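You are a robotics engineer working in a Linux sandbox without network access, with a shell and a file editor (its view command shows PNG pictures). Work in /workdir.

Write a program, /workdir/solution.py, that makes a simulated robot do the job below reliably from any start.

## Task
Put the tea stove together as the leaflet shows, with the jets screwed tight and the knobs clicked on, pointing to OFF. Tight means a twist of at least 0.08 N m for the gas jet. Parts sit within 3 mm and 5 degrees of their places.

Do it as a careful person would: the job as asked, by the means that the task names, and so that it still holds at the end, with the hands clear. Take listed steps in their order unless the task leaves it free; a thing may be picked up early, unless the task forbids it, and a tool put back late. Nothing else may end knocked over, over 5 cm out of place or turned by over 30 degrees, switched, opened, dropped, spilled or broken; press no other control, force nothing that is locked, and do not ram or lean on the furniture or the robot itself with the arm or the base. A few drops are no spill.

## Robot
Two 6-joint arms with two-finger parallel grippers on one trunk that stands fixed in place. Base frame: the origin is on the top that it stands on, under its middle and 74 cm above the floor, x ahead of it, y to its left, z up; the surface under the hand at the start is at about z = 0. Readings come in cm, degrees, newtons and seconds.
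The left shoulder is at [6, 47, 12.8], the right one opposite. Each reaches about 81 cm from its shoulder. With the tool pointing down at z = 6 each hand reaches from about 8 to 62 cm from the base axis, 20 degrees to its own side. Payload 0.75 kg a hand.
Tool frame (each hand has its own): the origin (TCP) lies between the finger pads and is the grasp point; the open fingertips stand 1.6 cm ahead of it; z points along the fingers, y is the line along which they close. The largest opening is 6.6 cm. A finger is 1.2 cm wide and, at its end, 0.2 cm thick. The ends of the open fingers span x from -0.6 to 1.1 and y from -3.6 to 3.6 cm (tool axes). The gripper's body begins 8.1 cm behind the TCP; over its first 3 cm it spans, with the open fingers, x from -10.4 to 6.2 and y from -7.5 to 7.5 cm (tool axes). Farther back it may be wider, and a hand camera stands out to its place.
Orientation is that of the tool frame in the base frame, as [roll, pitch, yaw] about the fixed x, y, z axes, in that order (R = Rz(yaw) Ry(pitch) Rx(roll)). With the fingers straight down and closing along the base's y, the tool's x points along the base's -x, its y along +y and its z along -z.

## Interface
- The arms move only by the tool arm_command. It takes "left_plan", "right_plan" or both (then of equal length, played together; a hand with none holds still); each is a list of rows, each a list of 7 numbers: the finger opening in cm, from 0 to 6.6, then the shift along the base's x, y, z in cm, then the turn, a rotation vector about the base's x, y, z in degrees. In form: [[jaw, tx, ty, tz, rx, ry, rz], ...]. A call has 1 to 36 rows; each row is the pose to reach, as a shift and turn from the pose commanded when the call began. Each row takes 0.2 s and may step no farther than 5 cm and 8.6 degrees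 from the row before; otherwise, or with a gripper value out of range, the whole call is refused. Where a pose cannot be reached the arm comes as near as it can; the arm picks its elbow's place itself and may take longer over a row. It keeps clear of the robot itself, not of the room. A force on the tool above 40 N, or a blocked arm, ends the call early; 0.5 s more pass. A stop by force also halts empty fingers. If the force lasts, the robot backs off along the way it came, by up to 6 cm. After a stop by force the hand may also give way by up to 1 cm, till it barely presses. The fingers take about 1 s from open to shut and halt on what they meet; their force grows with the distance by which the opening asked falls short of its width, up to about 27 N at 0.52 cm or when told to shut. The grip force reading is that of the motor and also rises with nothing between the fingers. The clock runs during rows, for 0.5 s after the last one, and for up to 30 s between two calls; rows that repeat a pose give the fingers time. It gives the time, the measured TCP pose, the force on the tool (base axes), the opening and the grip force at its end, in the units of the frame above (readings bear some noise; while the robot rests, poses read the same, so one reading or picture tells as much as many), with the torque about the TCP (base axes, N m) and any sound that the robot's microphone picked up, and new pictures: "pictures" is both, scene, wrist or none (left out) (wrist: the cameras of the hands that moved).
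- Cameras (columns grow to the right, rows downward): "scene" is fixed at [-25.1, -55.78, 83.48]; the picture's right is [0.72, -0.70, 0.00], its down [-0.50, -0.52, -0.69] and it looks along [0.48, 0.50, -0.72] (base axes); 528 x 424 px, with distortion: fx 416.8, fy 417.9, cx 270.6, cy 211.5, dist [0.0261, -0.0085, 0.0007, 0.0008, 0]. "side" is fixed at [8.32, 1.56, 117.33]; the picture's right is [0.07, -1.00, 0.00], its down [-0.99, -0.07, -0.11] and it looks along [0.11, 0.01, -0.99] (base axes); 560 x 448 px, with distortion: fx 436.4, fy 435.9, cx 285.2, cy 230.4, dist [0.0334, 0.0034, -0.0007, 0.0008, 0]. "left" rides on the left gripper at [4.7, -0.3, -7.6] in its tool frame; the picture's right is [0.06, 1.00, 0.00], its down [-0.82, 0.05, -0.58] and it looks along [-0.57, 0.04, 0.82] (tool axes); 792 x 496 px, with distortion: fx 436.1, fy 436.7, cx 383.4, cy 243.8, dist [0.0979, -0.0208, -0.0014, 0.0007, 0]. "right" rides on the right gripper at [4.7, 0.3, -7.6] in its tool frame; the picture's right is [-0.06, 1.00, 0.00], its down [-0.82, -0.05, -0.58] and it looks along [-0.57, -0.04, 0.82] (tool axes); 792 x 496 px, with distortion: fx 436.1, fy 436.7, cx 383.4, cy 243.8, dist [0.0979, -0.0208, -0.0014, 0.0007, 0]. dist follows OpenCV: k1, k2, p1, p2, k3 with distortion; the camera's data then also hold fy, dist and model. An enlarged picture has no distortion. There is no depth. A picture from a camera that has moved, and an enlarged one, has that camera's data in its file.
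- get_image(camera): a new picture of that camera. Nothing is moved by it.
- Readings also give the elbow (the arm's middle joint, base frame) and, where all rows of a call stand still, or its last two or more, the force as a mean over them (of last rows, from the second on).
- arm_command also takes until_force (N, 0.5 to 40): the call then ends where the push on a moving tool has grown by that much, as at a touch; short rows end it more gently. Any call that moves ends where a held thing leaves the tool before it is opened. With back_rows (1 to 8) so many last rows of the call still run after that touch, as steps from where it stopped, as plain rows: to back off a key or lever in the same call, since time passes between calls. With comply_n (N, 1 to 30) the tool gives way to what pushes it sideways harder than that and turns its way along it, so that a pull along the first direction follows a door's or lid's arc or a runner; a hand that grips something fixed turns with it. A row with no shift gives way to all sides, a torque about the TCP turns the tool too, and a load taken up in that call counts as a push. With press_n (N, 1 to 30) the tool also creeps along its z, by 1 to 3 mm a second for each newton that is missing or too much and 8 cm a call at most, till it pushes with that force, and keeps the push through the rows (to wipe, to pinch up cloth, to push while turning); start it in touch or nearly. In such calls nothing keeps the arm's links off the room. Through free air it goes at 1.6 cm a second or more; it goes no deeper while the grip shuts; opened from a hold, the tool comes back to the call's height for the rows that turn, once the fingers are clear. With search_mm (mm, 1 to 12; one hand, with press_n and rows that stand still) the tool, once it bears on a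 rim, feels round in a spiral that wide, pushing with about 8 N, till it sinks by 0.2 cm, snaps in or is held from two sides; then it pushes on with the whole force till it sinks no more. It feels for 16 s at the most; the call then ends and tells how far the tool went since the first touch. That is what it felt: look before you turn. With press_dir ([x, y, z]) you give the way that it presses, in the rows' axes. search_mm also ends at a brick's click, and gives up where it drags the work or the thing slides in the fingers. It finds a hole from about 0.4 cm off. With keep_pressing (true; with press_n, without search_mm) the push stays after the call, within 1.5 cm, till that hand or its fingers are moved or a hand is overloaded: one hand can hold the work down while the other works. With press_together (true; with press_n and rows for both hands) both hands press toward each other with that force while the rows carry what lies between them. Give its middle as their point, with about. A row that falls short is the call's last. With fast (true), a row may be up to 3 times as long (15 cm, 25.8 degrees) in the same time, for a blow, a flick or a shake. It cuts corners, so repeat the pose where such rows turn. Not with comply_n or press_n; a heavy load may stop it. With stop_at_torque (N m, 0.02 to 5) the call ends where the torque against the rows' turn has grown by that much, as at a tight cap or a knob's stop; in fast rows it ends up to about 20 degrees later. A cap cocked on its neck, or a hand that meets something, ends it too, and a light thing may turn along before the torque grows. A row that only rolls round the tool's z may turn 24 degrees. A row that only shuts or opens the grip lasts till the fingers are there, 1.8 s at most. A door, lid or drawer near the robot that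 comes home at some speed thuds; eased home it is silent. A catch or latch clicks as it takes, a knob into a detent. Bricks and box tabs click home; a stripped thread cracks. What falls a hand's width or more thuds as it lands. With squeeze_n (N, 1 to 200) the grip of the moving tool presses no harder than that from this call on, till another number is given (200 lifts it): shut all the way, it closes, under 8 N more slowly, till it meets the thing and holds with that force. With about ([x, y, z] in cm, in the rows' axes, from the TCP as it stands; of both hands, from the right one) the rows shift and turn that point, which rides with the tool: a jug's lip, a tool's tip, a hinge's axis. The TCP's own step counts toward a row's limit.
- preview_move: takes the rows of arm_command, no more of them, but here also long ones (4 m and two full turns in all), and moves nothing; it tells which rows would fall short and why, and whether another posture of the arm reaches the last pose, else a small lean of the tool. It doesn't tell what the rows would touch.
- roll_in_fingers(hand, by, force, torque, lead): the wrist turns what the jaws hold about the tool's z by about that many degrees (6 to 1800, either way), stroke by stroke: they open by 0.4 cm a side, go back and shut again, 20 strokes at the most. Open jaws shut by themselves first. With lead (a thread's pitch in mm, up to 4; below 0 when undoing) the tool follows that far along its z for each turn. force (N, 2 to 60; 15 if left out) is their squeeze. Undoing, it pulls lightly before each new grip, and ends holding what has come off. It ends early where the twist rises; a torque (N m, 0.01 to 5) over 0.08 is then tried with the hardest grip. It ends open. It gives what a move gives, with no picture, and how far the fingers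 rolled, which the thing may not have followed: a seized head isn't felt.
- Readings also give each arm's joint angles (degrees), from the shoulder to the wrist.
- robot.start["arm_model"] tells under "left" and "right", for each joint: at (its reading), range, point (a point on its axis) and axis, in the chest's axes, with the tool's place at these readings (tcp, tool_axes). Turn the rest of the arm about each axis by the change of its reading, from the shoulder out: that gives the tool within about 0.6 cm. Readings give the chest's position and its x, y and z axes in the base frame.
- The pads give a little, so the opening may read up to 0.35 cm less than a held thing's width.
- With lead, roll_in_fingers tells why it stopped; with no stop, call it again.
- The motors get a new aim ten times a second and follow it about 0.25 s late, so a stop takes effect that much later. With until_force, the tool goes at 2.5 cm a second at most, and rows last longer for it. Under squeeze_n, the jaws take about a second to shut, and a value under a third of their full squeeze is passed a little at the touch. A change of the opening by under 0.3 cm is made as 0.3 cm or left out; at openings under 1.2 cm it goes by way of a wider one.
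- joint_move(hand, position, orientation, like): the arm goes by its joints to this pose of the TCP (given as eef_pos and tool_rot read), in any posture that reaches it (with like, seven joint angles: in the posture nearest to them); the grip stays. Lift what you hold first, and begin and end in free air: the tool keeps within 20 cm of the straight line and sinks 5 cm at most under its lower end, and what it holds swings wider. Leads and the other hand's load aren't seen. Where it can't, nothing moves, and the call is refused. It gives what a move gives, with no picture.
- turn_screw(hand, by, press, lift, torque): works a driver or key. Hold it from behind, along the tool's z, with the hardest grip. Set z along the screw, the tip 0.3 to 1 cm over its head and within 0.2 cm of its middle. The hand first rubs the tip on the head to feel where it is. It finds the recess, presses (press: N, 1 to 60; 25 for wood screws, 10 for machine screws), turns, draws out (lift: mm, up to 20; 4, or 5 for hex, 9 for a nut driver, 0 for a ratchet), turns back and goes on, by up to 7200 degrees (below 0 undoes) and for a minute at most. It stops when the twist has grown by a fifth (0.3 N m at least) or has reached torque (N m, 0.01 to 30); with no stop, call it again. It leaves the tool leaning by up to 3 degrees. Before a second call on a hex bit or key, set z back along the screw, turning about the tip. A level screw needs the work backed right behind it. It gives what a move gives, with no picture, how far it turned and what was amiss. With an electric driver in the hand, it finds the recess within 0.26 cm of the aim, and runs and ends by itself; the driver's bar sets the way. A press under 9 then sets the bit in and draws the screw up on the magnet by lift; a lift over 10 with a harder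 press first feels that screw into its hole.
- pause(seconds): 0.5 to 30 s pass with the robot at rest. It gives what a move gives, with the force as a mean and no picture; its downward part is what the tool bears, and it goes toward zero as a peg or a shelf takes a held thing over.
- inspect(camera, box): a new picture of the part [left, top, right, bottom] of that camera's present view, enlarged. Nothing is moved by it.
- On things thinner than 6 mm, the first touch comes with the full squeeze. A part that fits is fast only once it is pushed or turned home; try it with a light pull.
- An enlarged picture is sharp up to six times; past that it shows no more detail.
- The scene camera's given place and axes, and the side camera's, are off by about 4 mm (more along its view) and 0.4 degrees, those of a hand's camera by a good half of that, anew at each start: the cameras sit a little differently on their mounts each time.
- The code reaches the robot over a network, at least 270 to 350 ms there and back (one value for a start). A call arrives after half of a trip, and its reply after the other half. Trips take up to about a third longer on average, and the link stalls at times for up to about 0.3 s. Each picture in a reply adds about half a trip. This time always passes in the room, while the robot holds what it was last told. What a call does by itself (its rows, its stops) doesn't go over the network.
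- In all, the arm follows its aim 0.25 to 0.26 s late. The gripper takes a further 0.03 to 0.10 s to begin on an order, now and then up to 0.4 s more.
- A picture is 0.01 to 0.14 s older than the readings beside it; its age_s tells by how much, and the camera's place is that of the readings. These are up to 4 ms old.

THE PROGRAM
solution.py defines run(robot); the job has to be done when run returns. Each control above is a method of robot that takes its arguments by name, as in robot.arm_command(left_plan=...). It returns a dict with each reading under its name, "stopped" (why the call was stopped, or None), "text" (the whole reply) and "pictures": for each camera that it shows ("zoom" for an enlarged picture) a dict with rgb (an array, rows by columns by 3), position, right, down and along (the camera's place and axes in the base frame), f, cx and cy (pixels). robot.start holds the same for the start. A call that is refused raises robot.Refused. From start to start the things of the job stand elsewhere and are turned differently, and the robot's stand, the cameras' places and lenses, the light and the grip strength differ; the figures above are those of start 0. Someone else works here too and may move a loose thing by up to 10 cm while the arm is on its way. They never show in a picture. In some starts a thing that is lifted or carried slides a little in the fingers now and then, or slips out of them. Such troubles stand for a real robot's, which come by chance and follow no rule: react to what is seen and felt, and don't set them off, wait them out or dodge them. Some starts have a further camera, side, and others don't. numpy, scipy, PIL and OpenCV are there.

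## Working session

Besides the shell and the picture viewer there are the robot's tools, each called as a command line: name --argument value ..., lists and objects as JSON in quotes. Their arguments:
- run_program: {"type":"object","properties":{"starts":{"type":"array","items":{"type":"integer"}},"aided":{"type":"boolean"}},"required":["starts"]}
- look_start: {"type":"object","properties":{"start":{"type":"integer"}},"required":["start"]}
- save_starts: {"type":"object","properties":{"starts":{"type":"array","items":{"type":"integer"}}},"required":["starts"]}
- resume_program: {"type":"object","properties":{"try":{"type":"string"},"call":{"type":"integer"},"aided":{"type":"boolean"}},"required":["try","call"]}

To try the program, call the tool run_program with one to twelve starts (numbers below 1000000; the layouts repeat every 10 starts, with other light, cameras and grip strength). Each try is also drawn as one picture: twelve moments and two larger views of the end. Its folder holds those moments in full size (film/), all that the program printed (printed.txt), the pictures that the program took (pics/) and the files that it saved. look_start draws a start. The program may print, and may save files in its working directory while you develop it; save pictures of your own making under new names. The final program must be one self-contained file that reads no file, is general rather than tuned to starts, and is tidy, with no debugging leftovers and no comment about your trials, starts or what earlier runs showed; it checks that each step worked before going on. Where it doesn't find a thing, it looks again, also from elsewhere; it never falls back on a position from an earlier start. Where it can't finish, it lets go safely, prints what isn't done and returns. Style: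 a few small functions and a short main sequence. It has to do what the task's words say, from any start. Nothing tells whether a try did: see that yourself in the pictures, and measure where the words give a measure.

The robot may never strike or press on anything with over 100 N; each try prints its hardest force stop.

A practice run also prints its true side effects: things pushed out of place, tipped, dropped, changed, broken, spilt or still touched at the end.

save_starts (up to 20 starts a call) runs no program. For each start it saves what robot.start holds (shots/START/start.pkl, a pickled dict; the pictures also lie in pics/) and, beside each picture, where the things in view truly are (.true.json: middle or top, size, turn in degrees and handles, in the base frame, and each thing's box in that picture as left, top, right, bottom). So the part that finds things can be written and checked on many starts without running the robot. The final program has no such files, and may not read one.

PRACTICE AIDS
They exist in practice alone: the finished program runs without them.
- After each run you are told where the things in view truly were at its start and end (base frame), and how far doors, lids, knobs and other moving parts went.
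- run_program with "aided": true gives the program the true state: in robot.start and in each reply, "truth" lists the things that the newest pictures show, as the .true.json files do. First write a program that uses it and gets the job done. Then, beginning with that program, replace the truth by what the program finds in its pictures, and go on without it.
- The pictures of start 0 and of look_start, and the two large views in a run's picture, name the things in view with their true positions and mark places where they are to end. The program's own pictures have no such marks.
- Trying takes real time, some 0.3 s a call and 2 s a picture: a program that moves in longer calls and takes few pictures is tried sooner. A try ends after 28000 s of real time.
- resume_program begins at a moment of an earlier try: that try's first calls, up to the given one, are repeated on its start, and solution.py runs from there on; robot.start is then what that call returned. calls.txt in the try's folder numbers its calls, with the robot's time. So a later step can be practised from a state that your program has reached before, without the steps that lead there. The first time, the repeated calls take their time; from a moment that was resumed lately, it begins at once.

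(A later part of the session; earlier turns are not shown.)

```bash
cd /workdir && cat src/40_arm.py src/50_calib.py
```

```text
# ---------------------------------------------------------------- arms

WRIST = 20  # from the wrist's axes to the tool


def rows_for(step, shift, turn):
    """How many rows a step needs, if a row may shift and turn so far."""
    return int(max(norm(step[:3]) / shift, norm(step[3:]) / turn)) + 1


class Arm:
    """One arm. Poses going in and out are true ones: the readings, corrected by calibration."""

    JOINTS = [0, 1, 3, 4, 5, 6]
    ERROR_SPREAD = np.array([4] * 6 + [.25] * 3 + [.3] * 3 + [1] * 3 + [1] * 3)

    def __init__(self, robot, name):
        self.robot, self.name, self.side = robot, name, 1 if name == "left" else -1
        start, model = robot.start, robot.start["arm_model"][name]
        self.home, self.limits, points, axes = (np.array(model[key], float)[self.JOINTS]
                                                for key in ("at", "range", "point", "axis"))
        self.points, self.axes = points + start["chest position"], axes / norm(axes, axis=1, keepdims=True)
        self.home_tool = pose(np.add(model["tcp"], start["chest position"]),
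                              Rotation.from_matrix(np.array(model["tool_axes"]).T).as_rotvec(degrees=True))
        self.shoulder, self.clockwise = self.points[1], np.sign(self.axes[5] @ self.home_tool[:3, 2])
        self.errors, self.sightings, self.mount = np.zeros(18), [], np.eye(4)
        self.read(start)
        self.mount = inv(self.chain(self.joints)[0]) @ given_camera(start["pictures"][name])
        self.jaw = min(self.opening, 6.6)
        self.aim, self.lead = self.joints.copy(), np.zeros(6)
        self.held, self.rest = None, hand_pose(self.shoulder + (21, 0, 17), 0)

    def chain(self, joints):
        """The tool's pose as the motors reckon it, its Jacobian, and where the joints are."""
        frame, axes, points = np.eye(4), [], []
        for axis, point, angle in zip(self.axes, self.points, joints - self.home):
            axes.append(frame[:3, :3] @ axis)
            points.append(moved(frame, point))
            turn = pose(turn=axis * angle)
            turn[:3, 3] = point - turn[:3, :3] @ point
            frame = frame @ turn
        tool = frame @ self.home_tool
        return tool, np.c_[np.radians(np.cross(axes, tool[:3, 3] - np.array(points))), axes].T, points

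    def solve(self, tool, joints):
        """The joints near the given ones that reach a pose, and by how much they miss it."""
        for _ in range(30):
            reached, jacobian, _ = self.chain(joints)
            miss = gap(reached, tool)
            if norm(miss) < 2e-3:
                break
            step = np.linalg.solve(jacobian.T @ jacobian + 1e-4 * np.eye(6), jacobian.T @ miss)
            joints = joints + step * min(1, 25 / (abs(step).max() + 1e-9))
        return joints, norm(miss)

    def true_poses(self, joints, errors=None):
        """Tool and camera, given the errors of joint zeros, camera mount and base."""
        e = self.errors if errors is None else errors
        tool = pose(e[12:15], e[15:]) @ self.chain(joints + e[:6])[0]
        return tool, tool @ self.mount @ pose(e[6:9], e[9:12])

    def joints_for(self, tool, near):
        joints, miss = self.solve(inv(pose(self.errors[12:15], self.errors[15:])) @ tool, near + self.errors[:6])
        return joints - self.errors[:6], miss

    def read(self, reply):
        turn = Rotation.from_euler("xyz", reply[self.name + "_tool_rot"], degrees=True).as_rotvec(degrees=True)
        rough = np.array(reply[self.name + "_joint angles"], float)[self.JOINTS]
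        joints, miss = self.solve(pose(reply[self.name + "_eef_pos"], turn), rough)
        self.joints = joints if miss < .01 and abs(joints - rough).max() < 1.5 else rough
        self.tool, self.camera = self.true_poses(self.joints)
        self.opening, self.force = reply[self.name + "_width"], np.array(reply[self.name + "_wrist_force"])
        self.reply = reply

    def play(self, joints):
        """How far each joint's aim has to lead the joint before friction lets it turn."""
        reach = 30.6 * np.sin(np.radians(joints[1] + 11)) + 30 * np.sin(np.radians(joints[1] + joints[2]))
        return np.array([.13, .1 + .013 * reach, .42, .19, .18, .03])

    def call(self, control, **arguments):
        try:
            self.read(control(**arguments))
        except self.robot.Refused as refusal:
            raise Trouble(f"a move of the {self.name} arm was refused: {refusal}") from refusal

    def sync(self):
        """State the aim outright. Moves are relative, and the robot shifts its own aim at a stop."""
        tool = self.chain(self.aim)[0]
        self.call(self.robot.joint_move, hand=self.name, position=tool[:3, 3].tolist(), like=np.insert(self.aim, 2, 0).tolist(),
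                  orientation=Rotation.from_matrix(tool[:3, :3]).as_euler("xyz", degrees=True).tolist())

    def send(self, aims, rest=0, **options):
        """One call that leads the motors' aims through these joint angles."""
        start = self.chain(self.aim)[0]
        rows = [[float(self.jaw), *map(float, gap(start, self.chain(aim)[0]))] for aim in aims]
        self.call(self.robot.arm_command, **{self.name + "_plan": rows + rows[-1:] * rest}, **options)
        self.aim = aims[-1]
        if self.reply["stopped"]:
            self.aim, self.lead = self.joints.copy(), np.zeros(6)
            if any(words in self.reply["stopped"] for words in ("passed its limit", "blocked", "left the tool")):
                raise Trouble(f"the {self.name} arm stopped: {self.reply['stopped']}")

    def follow(self, tools):
        """Go through these poses, one a row, taking up each joint's play where it turns back."""
        joints, aims = self.joints, [self.aim]
        bias = self.aim - self.joints - self.lead
        for tool in tools:
            before, (joints, miss) = joints, self.joints_for(tool, joints)
            if miss > .3 or joints[2] < 15:  # beyond the stretched arm
                joints = before
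            self.lead = np.clip(self.lead + 4 * (joints - before), -self.play(joints), self.play(joints))
            step = gap(self.chain(aims[-1])[0], self.chain(joints + bias + self.lead)[0])
            aims += list(np.linspace(aims[-1], joints + bias + self.lead, rows_for(step, 4.5, 8) + 1)[1:])
        for first in range(1, len(aims), 22):
            self.send(aims[first:first + 22])
        if "out of reach" in self.reply["text"]:
            self.aim = self.joints.copy()

    def line(self, goal, pace=1.5):
        step = gap(self.tool, goal)
        count = rows_for(step, pace, 4)
        self.follow([shifted(self.tool, step * k / count) for k in range(1, count + 1)])

    def nudge(self, goal):
        """One small step to a pose, which lets a slight error of turn be."""
        step, joints, lead, aim = gap(self.tool, goal), self.joints, self.lead, self.aim
        step[3:] -= np.clip(step[3:], -.6, .6)
        self.follow([shifted(self.tool, step)])
        turned, play = self.joints - joints, self.play(joints)
        lead = lead + self.aim - aim - turned
        self.lead = np.clip(np.where((abs(turned) > .1) & (turned * lead > 0), np.sign(turned), lead), -play, play)

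    def settle(self, goal, tolerance=.08):
        for move in [self.line] + [self.nudge] * 6:
            if (abs(gap(self.tool, goal)) * (1, 1, .5, .05, .05, .05)).max() < tolerance:
                break
            move(goal)

    def advance(self, goal, way=DOWN, force=8, snug=0.0, beyond=0.0):
        """Step along a way to a pose or beyond, until something pushes back or snaps in; tell how far is left.

        Over the last stretch, where a part is snug in its seat, the seat steers it.
        """
        left, pushes, slack = gap(self.tool, goal)[:3] @ way, [], self.aim - self.joints
        for _ in range(70):
            step = min(np.clip((left - snug) / 3, .15, .4), left + beyond)
            if step < .05:
                break
            self.nudge(shifted(self.tool, way * step) if snug and left < snug else shifted(goal, way * (step - left)))
            left = gap(self.tool, goal)[:3] @ way
            push = -self.force @ way - (np.median(pushes[-4:]) if pushes else -self.force @ way)
            if push > force or any(word in self.reply["text"] for word in ("snap", "out of reach")):
                self.send([self.joints + slack])
                break
            if len(pushes) < 2 or push < 2 and left > snug:
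                pushes.append(-self.force @ way)
                slack = self.aim - self.joints
        return gap(self.tool, goal)[:3] @ way

    def click_in(self):
        """Feel for the hole under what is held and press it home; tell whether it snapped in."""
        slack = self.aim - self.joints
        self.send([self.aim], rest=5, press_n=28, search_mm=3)
        NOTE("search", [l for l in self.reply["text"].split("\n") if not l.startswith(("left", "right", "chest", "time"))], self.force)
        snapped, self.aim = "snap" in self.reply["text"], self.joints + slack
        self.sync()
        return snapped

    @property
    def rolled(self):
        """The last joint's angle, counted clockwise about the fingers; the arms are mirror images."""
        return self.joints[5] * self.clockwise

    def roll(self, angle, pace, **options):
        """Turn the last joint alone, by pace degrees a row; the others keep their aims, also at a stop."""
        self.sync()
        aim, lead, goal = self.aim, self.lead, np.r_[self.aim[:5], angle * self.clockwise]
        self.send(np.linspace(aim, goal, int(abs(goal[5] - aim[5]) / pace) + 2)[1:], **options)
        self.aim, self.lead = np.r_[aim[:5], self.aim[5]], lead

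    def grip(self, opening):
        self.jaw = opening
        self.send([self.aim], rest=2)

    def polar(self, tool):
        """Bearing and distance from the shoulder, height, yaw against the bearing, and lean."""
        out = tool[:2, 3] - self.shoulder[:2]
        yaw = heading(tool[:2, 1]) - 90
        lean = turn_of(inv(hand_pose((0, 0, 0), yaw)) @ tool)
        return np.r_[heading(out), norm(out), tool[2, 3], wrapped(yaw - heading(out)), lean]

    def from_polar(self, values):
        bearing, distance, height, yaw = values[:4]
        place = self.shoulder[:2] + distance * flat(0, 0, 0, bearing)[:2, 0]
        return hand_pose((*place, height), bearing + yaw) @ pose(turn=values[4:])

    def arc(self, start, end):
        """Poses that lead round the shoulder from one polar pose to another, easing in and out."""
        change = end - start
        length = norm([np.radians(change[0]) * max(start[1], end[1]), change[1], change[2]])
        turn = max(abs(change[0] + change[3]), abs(change[3])) + norm(change[4:])
        count = int(max(length / 2.4, turn / 4.8)) + 2
        ease = np.cumsum(np.minimum(1, np.minimum(np.arange(count) + 1, count - np.arange(count)) / 3))
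        return [self.from_polar(start + change * share) for share in ease / ease[-1]]

    def swing(self, goal):
        self.follow(self.arc(self.polar(self.tool), self.polar(goal)))

    def strain(self, tools):
        """How awkward each of these poses is: without end where it is out of reach or at a joint's limit."""
        across, along = tools[..., :3, 1], tools[..., :3, 2]
        wrist = tools[..., :3, 3] - WRIST * along - self.shoulder
        span, out = norm(wrist, axis=-1), norm(wrist[..., :2], axis=-1)
        outward = wrist * (1, 1, 0) / out[..., None]
        slope = (np.arctan2(wrist[..., 2], out) - np.arccos(np.minimum(span / 60.6, 1)))[..., None]
        forearm = outward * np.cos(slope) - DOWN * np.sin(slope)
        hinge = np.cross(forearm, along)
        bend = (hinge * np.cross(outward, DOWN)).sum(axis=-1)
        roll = np.degrees(np.arccos(np.clip((hinge * across).sum(axis=-1) / (norm(hinge, axis=-1) + 1e-9), -1, 1)))
        able = (span < 60.1) & (out > 13) & (bend > .2) & ((forearm * along).sum(axis=-1) > -.5) & (roll < 160)
        return np.where(able, (roll / 110) ** 2 + (span / 55) ** 16 + (16 / out) ** 4 + 2 * (1 - bend) ** 2, np.inf)

    def aimed(self, target, yaw, lean, distance):
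        """The pose in which the camera looks at a target from a distance, with yaw against the bearing."""
        tool = hand_pose((0, 0, 0), heading(target[:2] - self.shoulder[:2]) + yaw, lean)
        return shifted(tool, target - moved(tool @ self.mount, np.array([0, -.22, 1]) * distance))

    def look(self, rest=1):
        self.send([self.aim], rest=rest, pictures="wrist")
        return View(self.reply["pictures"][self.name], self.camera).without([(fingers(self.opening), self.tool)], 5)

    def learn(self, stove, fit):
        """Refit the arm's errors, given one more fit of the stove made about the tool's pose."""
        camera = stove @ inv(fit.pose) @ self.camera
        spread = 4 * inv(fit.weight) + np.diag([.04] * 3 + [.08] * 3) ** 2
        self.sightings.append((self.joints, camera, np.linalg.cholesky(inv(spread)).T))

        def misses(errors):
            rows = [errors / self.ERROR_SPREAD]
            for joints, seen, whiten in self.sightings:
                tool, expected = self.true_poses(joints, errors)
                off = inv(tool) @ seen @ inv(expected) @ tool
                rows.append(whiten @ np.r_[off[:3, 3], turn_of(off)])
            return np.concatenate(rows)

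        self.errors = least_squares(misses, self.errors, loss="soft_l1", f_scale=2, x_scale=self.ERROR_SPREAD,
                                    diff_step=None, ftol=1e-4).x
        self.read(self.reply)




def sight_stove(arm, view, stove, doubt):
    """Fit the stove in a hand's view; doubt is how many degrees the hand may be off."""
    spread = np.array([.3] * 3 + [1] * 3) * doubt
    if doubt < 1:
        return Fit(view, STOVE, stove, spread, (12, 8, 5, 3, 2), arm.tool)
    fits = []
    for turn in (0, 3, -3, 6, -6):
        guess = slid(view, STOVE, shifted(stove, np.r_[0, 0, 0, 0, 0, turn]), 70)[1]
        fits.append(Fit(view, STOVE, guess, spread, (20, 14, 9, 6, 4, 3, 2), arm.tool))
        if fits[-1].quality > .8:
            break
    return max(fits, key=lambda fit: fit.quality)


def calibrate(arm, stove):
    """Learn the arm's errors from views of the stove in many postures."""
    for side, yaw, lean, distance in ((3, 0, 0, 33), (3, 70, 0, 28), (3, 0, 35, 42), (7, -70, 0, 28), (7, -50, 25, 24),
                                      (7, 0, -15, 25), (7, 50, 25, 24), (9, 0, 0, 18)):
        goal = arm.aimed(moved(stove, (0, side * arm.side, TOP)), yaw, lean, distance)
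        inward = (arm.shoulder - goal[:3, 3]) * (1, 1, 0)
        drawn = [shifted(goal, inward * share) for share in np.arange(0, .4, .03)]
        arm.swing(drawn[np.isfinite(arm.strain(np.array(drawn))).argmax()])
        fit = sight_stove(arm, arm.look(), stove, 5 if len(arm.sightings) < 3 else 1.5)
        if fit.quality > .65 and fit.count > 100:
            arm.learn(stove, fit)
    if len(arm.sightings) < 5:
        raise Trouble(f"the {arm.name} hand cannot see the stove well enough")
```

```bash
cd /workdir && cat src/60_bench.py src/80_steps.py src/90_main.py
```

```text
# ---------------------------------------------------------------- the bench

class Bench:
    """The arms, and what is known of the table: the stove, the loose parts and the seated ones."""

    def __init__(self, arms, stove):
        self.arms, self.stove, self.loose, self.seated = arms, stove, [], []
        self.mishaps, self.upset = [], None  # the tool poses in which the present step went wrong, and its kind of part

    def note(self, view):
        """Take in the loose parts that a view shows. Of two in one place, the better seen one stays."""
        view = view.without([(STOVE_BODY, self.stove)] + [(part.kind.shape, part.pose) for part in self.seated])
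        for new in spot_parts(view, self.upset):
            rivals = [old for old in self.loose if norm(old.middle - new.middle) < 2.2]
            least = .8 if new.middle[0] > self.stove[0, 3] + 19 else .6  # the leaflet shows pictures of parts
            if new.quality > max([least] + [old.quality for old in rivals]) and new.middle[0] < self.stove[0, 3] + 27:
                self.loose = [old for old in self.loose if old not in rivals] + [new]


class Room:
    """Tells how far points are from the things on the table, each taken as a set of upright columns."""

    CELL, CORNER = .3, np.array([-20, -80])

    def __init__(self, bench, but=None):
        x, y = np.float32(np.mgrid[:360, :534] * self.CELL + self.CORNER[:, None, None])
        columns = [(0, 0, 6, 5.3), (-1, 0, 99, 3.4)]
        for arm in bench.arms:
            columns += [(*arm.shoulder[:2], 9, 11.3), (*arm.shoulder[:2], 17, 7)]
        for part in bench.loose + bench.seated:
            if part is but:
                continue
            if tilt_of(part.pose) > 45:
                columns.append((*part.middle * (1, 1, 2), part.kind.bulk[0][3] + .5))
            else:
                columns += [(*moved(part.pose, column[:3]), column[3]) for column in part.kind.bulk]
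        local = abs(moved(inv(bench.stove), np.dstack([x, y, 0 * x])))
        self.levels = {TOP + .1: np.float32(np.maximum(local[..., 0] - 10.2, local[..., 1] - 17.1))}
        for u, v, top, radius in columns:
            level = np.ceil(top * 2 - .3) / 2
            self.levels[level] = np.minimum(self.levels.get(level, 99), np.hypot(x - float(u), y - float(v)) - radius)
        self.middle, self.mishaps = bench.stove[1, 3], bench.mishaps
        self.leaflet = max([bench.stove[0, 3] + 19] + [part.middle[0] + 2.5 for part in bench.loose
                                                       if abs(part.middle[1] - self.middle) < 20])

    def clearance(self, frames, points):
        """The least distance to anything, for each pose of a set of points."""
        x, y, z = np.float32(np.moveaxis(frames[:, :3, :3] @ points.T + frames[:, :3, 3:], 1, 0))
        cells = tuple(np.clip((values - start) / self.CELL + .5, 0, last).astype(int)
                      for values, start, last in zip((x, y), self.CORNER, (359, 533)))
        least = np.minimum(70 - abs(y), np.maximum(self.leaflet + .3 * z - x, abs(y - self.middle) - 36))
        for top, distances in self.levels.items():
            least = np.minimum(least, np.maximum(distances[cells], z - top))
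        return least.min(axis=1)


def effort(arm, room, tools, opening, lift=3):
    """How awkward it is for an arm to come down to each of these poses."""
    cost = np.full(tools.shape[:-2], np.inf)
    able = (abs(tools[..., 2, 1]) < .12) & (tools[..., 2, 2] < -.62)
    low, above, high = (arm.strain(raised(tools[able], height)) for height in (0, lift, 3 * lift))
    cost[able] = np.maximum(low, above) + np.minimum(high, 6) / 2
    able = np.isfinite(cost)
    fingertips, body = (room.clearance(tools[able], points) for points in hand_points(opening))
    cost[able] += (4 * (1 - tools[able][:, 2, 2] ** 2) + 15 * np.exp(-3 * fingertips)
                   + np.where(body > .2, 80 * np.exp(-1.6 * body), np.inf))
    for tool in room.mishaps:
        cost[able] += 6 * np.exp(-norm((tools[able] - tool) * (1, 1, 1, .2), axis=(1, 2)) ** 2)
    return cost


def free_places(room, kind, sideways):
    """Poses on the table in which a part could be set down for a new grip: upright, and if asked on its side too."""
    spots = np.array([flat(x, y) for x in range(13, 54, 4) for y in range(-44, 45, 4)])
    rests = [flat(0, 0, 0, yaw) for yaw in range(0, 360 // kind.turns, 45)]
    if sideways and kind.tipped:
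        rests += [flat(0, 0, 0, yaw) @ kind.tipped[0] for yaw in range(0, 360, 45)]
    places = (spots[:, None] @ rests).reshape(-1, 4, 4)
    return places[room.clearance(places, np.vstack([kind.points[::5], (0, 0, 0)])) > 1.8]


def plan(bench, part, seat):
    """The first move on the easiest way of a part to its seat: the arm, its grasp, and where the part goes."""
    kind, room = part.kind, Room(bench, part)
    places = np.array([part.pose, seat, *free_places(room, kind, kind is JET or tilt_of(part.pose) > 45)])
    holds = kind.spins @ np.array(kind.seating + kind.carrying)[:, None]
    costs = np.array([[effort(arm, room, places[:, None] @ hold, kind.opening(hold[0])) for hold in holds]
                      for arm in bench.arms]).swapaxes(1, 2)
    costs[:, 1] = [seat_effort(arm, room, kind, seat, holds) for arm in bench.arms]
    costs[:, 1, len(kind.seating):] = np.inf
    best = costs.min(axis=3)
    to_go = np.where(np.arange(len(places)) == 1, 0, np.inf)
    for _ in range(3):
        onward = (best + to_go[:, None]).min(axis=1)
        to_go[2:] = np.minimum(to_go, (best + onward[:, None]).min(axis=(0, 2)) + 5)[2:]
    total = best[:, :1] + best + to_go[:, None] + .03 * norm(places[:, :3, 3] - part.middle, axis=1)[:, None]
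    arm, place, grasp = np.unravel_index(total.argmin(), total.shape)
    if not np.isfinite(total.min()):
        raise Trouble(f"the {kind.name} is out of reach")
    return bench.arms[arm], holds[grasp, costs[arm, 0, grasp].argmin()], seat if place == 1 else places[place]


def seat_effort(arm, room, kind, seat, holds):
    """The effort of each hold for putting a part into its seat, where only the fingers come close to things."""
    if kind is PAN:
        return np.maximum(*(effort(arm, room, seat @ flat(-back, 0) @ holds, kind.opening()) for back in (1, kind.entry + 1)))
    wobble = 200 * norm(holds[..., :2, 2], axis=-1) if kind is JET else 0  # a leaning wrist levers at the thread
    return effort(arm, room, raised(seat @ holds, 1), kind.opening(), 2) + wobble


def travel(bench, arm, goal):
    """Rise as far as needed, go across, if need be by way of the middle of the arm's range, and come down."""
    for other in bench.arms:
        if other is not arm and apart(other.tool, other.rest) > 5 and goal is not arm.rest:
            travel(bench, other, other.rest)
    room, points = Room(bench), np.vstack(hand_points(max(arm.jaw, arm.opening)))
    if arm.held:
        points = np.vstack([points, moved(arm.held.pose, arm.held.kind.points[::5])])
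    start, end = arm.polar(arm.tool), arm.polar(goal)
    inward = [np.r_[np.clip(values[0] * -arm.side, -10, 60) * -arm.side, np.clip(values[1], 30, 42), values[2:]]
              for values in (start, end)]
    options = []
    for stops in ([start, end], [start, *inward, end]):
        for height in np.arange(min(start[2], end[2]), 36, 1.5):
            lifted = [np.r_[stop[:2], max(stop[2], height), stop[3:]] for stop in stops]
            options.append((height + 3 * len(stops), lifted))
    best, path = np.inf, None
    for cost, stops in sorted(options, key=lambda option: option[0]):
        if cost < best:
            tools = np.array([tool for a, b in zip(stops, stops[1:]) for tool in arm.arc(a, b)])
            cost += 25 * max(0, 2.2 - room.clearance(tools, points).min()) + 40 * np.isinf(arm.strain(tools)).mean() ** .3
            if cost < best:
                best, path = cost, tools
    if path[0, 2, 3] > arm.tool[2, 3] + 1:
        arm.line(raised(arm.tool, path[0, 2, 3] - arm.tool[2, 3]))
    arm.follow(path)
    arm.sync()
    arm.line(goal)


def look_at(bench, target, distance, arm=None):
    """A view of a point from the easiest place at that distance."""
    arm = arm or min(bench.arms, key=lambda arm: norm(arm.shoulder - target))
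    room = Room(bench)
    tools = np.array([arm.aimed(target, yaw, lean, distance) for yaw in range(-120, 121, 20) for lean in range(-45, 31, 15)])
    sight = moved(arm.mount, np.linspace((0, 0, 0), np.array([0, -.22, 1]) * (distance - 3.5), 20))
    cost = (effort(arm, room, tools, 6.6, 0) + 6 * np.exp(-room.clearance(tools, sight))
            + 6 * (1 + (tools @ arm.mount)[:, 2, 2]) + 9 * np.exp(-room.clearance(tools, hand_points(6.6)[0]) / 2))
    arm.jaw = 6.6
    travel(bench, arm, tools[cost.argmin()])
    return arm.look()


def survey(bench, distance, offset=0):
    """Look all over the table; an offset gives other views."""
    for arm in bench.arms:
        for x, y in ((20, 51), (33, 57), (50, 53), (48, 33), (52, 10), (35, 42), (27, 26), (17, 39), (7, 33), (9, 18), (17, 4)):
            bench.note(look_at(bench, np.array([x + offset, (y - offset) * arm.side, 0.]), distance, arm))


# ---------------------------------------------------------------- the job

def steps(stove):
    """The leaflet's steps, as kinds of part and their seats."""
    for kinds, spots, height, yaw in ((JET, BURNERS, PLATE, 0), (CUP, BURNERS, PLATE, 0), (CROWNS, BURNERS, 7.72, 0),
                                      (CAPS, BURNERS, 9.12, 0), (SUPPORT, BURNERS, TOP, 45), (KNOB, SPINDLES, TOP + .1, 0)):
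        for size, spot in spots.items():
            yield kinds[size] if isinstance(kinds, dict) else kinds, stove @ flat(*spot, height, yaw)
    yield PAN, stove @ flat(-10, 0, .3)


def locate_stove(robot, arms):
    """The stove's pose, from the fixed cameras or, failing that, from a hand's camera."""
    fits = [find_stove(View(robot.get_image(camera=name)["pictures"][name]))
            for name in ("side", "scene") if name in robot.start["pictures"]]
    for arm in arms:
        if max(fit.quality for fit in fits) < .5:
            arm.swing(arm.aimed(np.array([36, 0, TOP]), 0, 15, 40))
            fits.append(find_stove(arm.look()))
            arm.swing(arm.rest)
    fit = max(fits, key=lambda fit: fit.quality)
    NOTE("stove found", *fits)
    if fit.quality < .4:
        raise Trouble("the stove was not found")
    return flat(*fit.pose[:2, 3], 0, heading(fit.pose[:, 0]))


def get_ready(robot):
    """Find the stove, calibrate both arms on it, and find the parts."""
    arms = [Arm(robot, name) for name in ("left", "right")]
    for arm in arms:
        arm.sync()
        arm.swing(raised(arm.tool, max(0, 24 - arm.tool[2, 3])))
        arm.swing(arm.rest)
    bench = Bench(arms, locate_stove(robot, arms))
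    for arm in arms:
        calibrate(arm, bench.stove)
        travel(bench, arm, arm.rest)
    survey(bench, 34)
    return bench


def run(robot):
    try:
        bench = get_ready(robot)
    except Trouble as trouble:
        print(f"Nothing is put together, as {trouble}.")
        return
    to_do = list(steps(bench.stove))
    while to_do and install(bench, *to_do[0]):
        to_do.pop(0)
    for arm in bench.arms:
        with suppress(Trouble):
            travel(bench, arm, arm.rest)
    if to_do:
        print("Not put on:", ", ".join(kind.name for kind, _ in to_do))
    else:
        print("The stove is put together.")
```

```bash
cd /workdir && cat src/70_skills.py
```

```text
# ---------------------------------------------------------------- handling parts

TWIST = .085   # N m, that a jet has to withstand
JET_HELD = 1.2  # a narrower grip has lost the jet
THREAD = 900   # a jet that sticks before it has turned so far is not home


def look_again(bench, part, distance):
    """The part as it lies now, seen from a distance at its old place; or another of its kind, or None."""
    view = look_at(bench, part.middle, distance)
    bench.loose = [other for other in bench.loose if other is not part]
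    known = list(bench.loose)
    bench.note(view)
    fresh = [new for new in bench.loose if new.kind is part.kind and all(norm(new.middle - old.middle) > 2.2 for old in known)]
    if fresh:
        return min(fresh, key=lambda new: norm(new.middle - part.middle))
    fit = fit_again(view, part)
    NOTE("again", view, [(part.kind.shape, fit.pose)], fit, gap(part.pose, fit.pose))
    if fit.quality > .7 and fit.share > .6:
        bench.loose.append(Part(part.kind, fit.pose, fit.quality))
        return bench.loose[-1]
    return None


def locate(bench, kind, seat):
    """The loose part of a kind that is nearest to a seat, as seen just now."""
    surveys = [(27, 0), (40, -3), (32, 3)]
    for _ in range(8):
        known = [part for part in bench.loose if part.kind is kind]
        if known:
            old = min(known, key=lambda part: abs(part.middle[1] - 3 * seat[1, 3] + 2 * bench.stove[1, 3]) - 60 * part.quality)
            near = 20 + 1.5 * kind.bulk[0][3]
            part = look_again(bench, old, near)
            if not part and (part := look_again(bench, old, 36)):
                part = look_again(bench, part, near + 5)
            if part:
                return part
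        elif surveys:
            survey(bench, *surveys.pop())
    print(f"No {kind.name} was found.")
    return None


def pick(bench, arm, part, grasp):
    """Take a part from where it rests; tell whether that was done, or a close look calls for another grasp."""
    kind = part.kind
    arm.jaw = kind.opening(grasp)
    travel(bench, arm, raised(part.pose @ grasp, 3.2))
    view = arm.look()
    fit = fit_again(view, part)
    NOTE("pick", view, [(kind.shape, fit.pose)], fit, gap(part.pose, fit.pose))
    if fit.quality < .55:
        raise Trouble(f"the {kind.name} is not where it was")
    part.pose, expected = fit.pose, part.pose
    if part.pose[:3, 2] @ expected[:3, 2] < 0:
        return False
    goal = part.pose @ grasp
    arm.settle(raised(goal, 2.2))
    if arm.advance(goal) > .4:
        raise Trouble(f"the fingers met something on the way to the {kind.name}")
    arm.grip(0)
    NOTE("gripped", arm.opening, gap(arm.tool, goal))
    if not -.5 < arm.opening - kind.span(grasp) < .25:
        raise Trouble(f"the fingers missed the {kind.name}")
    bench.loose.remove(part)
    arm.held = Part(kind, inv(arm.tool) @ part.pose)
    arm.line(raised(arm.tool, 2), .5)
    return True


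def measure_held(arm, view):
    """Find how the held part sits in the fingers."""
    shape, pads = arm.held.kind.shape, arm.tool @ pose((.3, 0, 1))
    guess = arm.tool @ arm.held.pose
    fit = Fit(view, shape, guess, (.4, .2, .4, 1, 2, 3), (14, 9, 5, 3, 2), pads)
    if fit.quality < .7:
        guesses = [slid(view, shape, pads @ pose(turn=(0, turn, 0)) @ inv(pads) @ guess, 60)[1] for turn in range(-24, 25, 8)]
        fit = max([fit] + [Fit(view, shape, guess, (.6, .2, .6, 2, 8, 5), (20, 14, 9, 5, 3, 2), pads) for guess in guesses],
                  key=lambda fit: fit.quality)
    NOTE("held", view, [(shape, fit.pose)], fit, gap(arm.held.pose, inv(arm.tool) @ fit.pose))
    if fit.quality > .45:
        arm.held.pose = inv(arm.tool) @ fit.pose


def seat_in_view(bench, arm, view, seat, hiding):
    """Where a seat lies, as the stove shows in this view."""
    view = view.without(hiding + [(part.kind.shape, part.pose) for part in bench.seated], 6)
    fit = sight_stove(arm, view, bench.stove, .8)
    NOTE("stove", view, [(STOVE, fit.pose)], fit, gap(seat, fit.pose @ inv(bench.stove) @ seat))
    return fit.pose @ inv(bench.stove) @ seat if fit.quality > .5 else seat


def release(bench, arm):
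    """Open the fingers and lift them clear; tell what they held."""
    part, arm.held = arm.held and Part(arm.held.kind, arm.tool @ arm.held.pose), None
    bench.loose += [part] if part else []
    arm.grip(min(arm.opening + 1.5, 6.6))
    arm.line(raised(arm.tool, 3.5), .6)
    return part


def set_down(bench, arm, place):
    """Put the held part on the table."""
    kind = arm.held.kind
    tools = place @ kind.spins @ inv(arm.held.pose)
    place = place @ kind.spins[effort(arm, Room(bench), tools, arm.opening + 1.5).argmin()]
    travel(bench, arm, raised(place @ inv(arm.held.pose), 3))
    measure_held(arm, arm.look())
    goal = place @ inv(arm.held.pose)
    arm.settle(raised(goal, 1.5))
    left = arm.advance(goal, force=4, snug=.3, beyond=.5)
    NOTE("set down", left)
    return release(bench, arm)


def insert(bench, arm, seat):
    """Steer the held part into its seat, and let go of it once it is home."""
    kind, room = arm.held.kind, Room(bench)
    way = seat[:3, 0] if kind is PAN else DOWN
    costs = seat_effort(arm, room, kind, seat, kind.spins @ inv(arm.held.pose))
    seat, start = seat @ kind.spins[costs.argmin()], kind.entry + .9
    travel(bench, arm, raised(shifted(seat, -way * start), 3) @ inv(arm.held.pose))
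    for _ in range(4):
        for above in (1.2, 0):
            view = arm.look()
            measure_held(arm, view)
            if seat_effort(arm, room, kind, seat, inv(arm.held.pose)[None])[0] > costs.min() + 10:
                raise Trouble(f"the {kind.name} slid in the fingers")
            goal = seat_in_view(bench, arm, view, seat, [(kind.shape, arm.tool @ arm.held.pose)]) @ inv(arm.held.pose)
            arm.settle(raised(shifted(goal, -way * start), above))
        if bring_home(arm, goal, way):
            return release(bench, arm)
        arm.line(shifted(arm.tool, way * (gap(arm.tool, goal)[:3] @ way - start)), .4)
        arm.line(raised(shifted(goal, -way * start), 1.5), .6)
    raise Trouble(f"the {kind.name} does not go into its seat")


def bring_home(arm, goal, way):
    """Screw on, click on, slide in or lower the held part, as its kind needs; tell whether it got there."""
    kind = arm.held.kind
    if kind is JET:
        return arm.advance(goal, way, 4, kind.entry - .15, 1) < .5 and screw_in(arm, goal @ arm.held.pose)
    if kind is KNOB:
        arm.advance(goal, way, 4, kind.entry - .15, 1)
        return arm.click_in()
    if kind is PAN:
        return arm.advance(goal, way, 7, .4, 1) < .4
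    if arm.advance(raised(goal, .1), way, 7) > .2:
        return False
    arm.settle(raised(goal, .08))
    NOTE("lowered", gap(arm.tool, goal))
    return True


def stroke(arm):
    """Turn the jet clockwise as far as the wrist goes; tell whether it withstood the twist twice in one place."""
    stop = -np.inf
    while arm.rolled < 150 and arm.opening > JET_HELD:
        arm.roll(155, 12, stop_at_torque=TWIST)
        NOTE("  twist", arm.rolled, arm.opening, bool(arm.reply["stopped"]))
        if arm.reply["stopped"] and arm.rolled - stop < 35 and arm.opening > JET_HELD:
            return True
        stop = arm.rolled
    return False


def regrip(arm, centred):
    """Let go of the jet on its stud, roll the wrist back, and take hold again."""
    def centre(height=0):
        arm.settle(raised(centred, height) @ flat(0, 0, 0, heading((inv(centred) @ arm.tool)[:, 0])), .14)

    height = 0 if arm.opening > JET_HELD else 2.5
    if height:  # the jet has slid out sideways and is beside the fingers
        arm.line(raised(arm.tool, height), .5)
    arm.grip(3)
    centre(height)
    arm.roll(-155, 22)
    centre(height)
    centre()
    arm.grip(0)
    NOTE("  shut", gap(arm.tool, centred)[:3], arm.opening)


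def screw_in(arm, seat):
    """Turn the held jet in strokes of the wrist till it is tight; tell whether its thread took."""
    centred = shifted(arm.tool, moved(seat, (0, 0, .85)) - moved(arm.tool, (0, 0, FINGERTIP)))
    arm.nudge(raised(arm.tool, -.2))
    turned = 0
    for _ in range(12):
        before, firm = arm.rolled, False
        with suppress(Trouble):
            firm = stroke(arm)
        turned += arm.rolled - before
        NOTE("stroke", arm.rolled - before, firm, gap(arm.tool, centred)[:3], arm.opening)
        if firm and turned > THREAD:
            return True
        with suppress(Trouble):
            regrip(arm, centred)
        if turned > 2 * THREAD and arm.opening > JET_HELD:
            with suppress(Trouble):  # it spins freely on the stud, or it is home and the fingers slip: a pull tells
                arm.line(raised(arm.tool, 3), .4)
            return arm.opening < JET_HELD
    raise Trouble("the gas jet came off its stud")


def is_seated(bench, arm, part, seat):
    """Look whether a part that was just let go sits in its seat."""
    kind = part.kind
    shape, target = (kind.shape[1:], moved(seat, (-1, 0, 2))) if kind is PAN else (kind.shape, part.middle)
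    for distance in (15, 20):
        view = look_at(bench, target, distance + 1.5 * kind.bulk[0][3], arm)
        fit = Fit(view, shape, part.pose, (.4, .4, .3, 4, 4, 6), (14, 9, 5, 3, 2), flat(*target))
        off = inv(seat_in_view(bench, arm, view, seat, [(shape, fit.pose)])) @ fit.pose
        NOTE("check", view, [(shape, fit.pose)], fit, np.r_[off[:3, 3], turn_of(off)])
        turned = abs(wrapped(heading(off[:, 0]), 360 / kind.turns)) * (kind.turns <= 4)
        if fit.quality > .5 and abs(off[:3, 3]).max() < .3 and turned < 4 and (kind is PAN or tilt_of(off) < 5):
            return True
    part.pose = fit.pose
    return False


def free_hand(bench, arm):
    """After trouble, let go safely: what is still held goes on the table, what is lost is noted for a search."""
    with suppress(Trouble):
        if arm.held and arm.opening > .3:
            places = free_places(Room(bench), arm.held.kind, tilt_of(arm.tool @ arm.held.pose) > 45)
            costs = effort(arm, Room(bench), places @ inv(arm.held.pose), arm.opening + 1.5)
            set_down(bench, arm, places[costs.argmin()])
    if arm.held and arm.opening <= .3:
        arm.held.pose = inv(arm.tool) @ flat(*arm.tool[:2, 3])
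    with suppress(Trouble):
        if arm.held or arm.jaw < 6.6:
            release(bench, arm)


def install(bench, kind, seat):
    """Bring a part of a kind into its seat, by way of the table where it needs a new grip; tell whether it is there."""
    part, bench.mishaps, bench.upset = None, [], None
    for _ in range(12):
        try:
            part = part or locate(bench, kind, seat)
            if not part:
                break
            arm, grasp, place = plan(bench, part, seat)
            NOTE("plan", kind.name, arm.name, part.middle, arm.polar(part.pose @ grasp), "seat" if place is seat else place[:3, 3])
            if not pick(bench, arm, part, grasp):
                continue
            part = insert(bench, arm, seat) if place is seat else set_down(bench, arm, place)
            if place is seat and (kind is JET or is_seated(bench, arm, part, seat)):
                bench.loose.remove(part)
                bench.seated.append(Part(kind, seat))
                return True
        except Trouble as trouble:
            print(f"Trying again, as {trouble}.")
            NOTE("RETRY", trouble)
            part, bench.upset = None, kind
            for arm in bench.arms:
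                bench.mishaps.append(arm.tool)
                free_hand(bench, arm)
    return False
```

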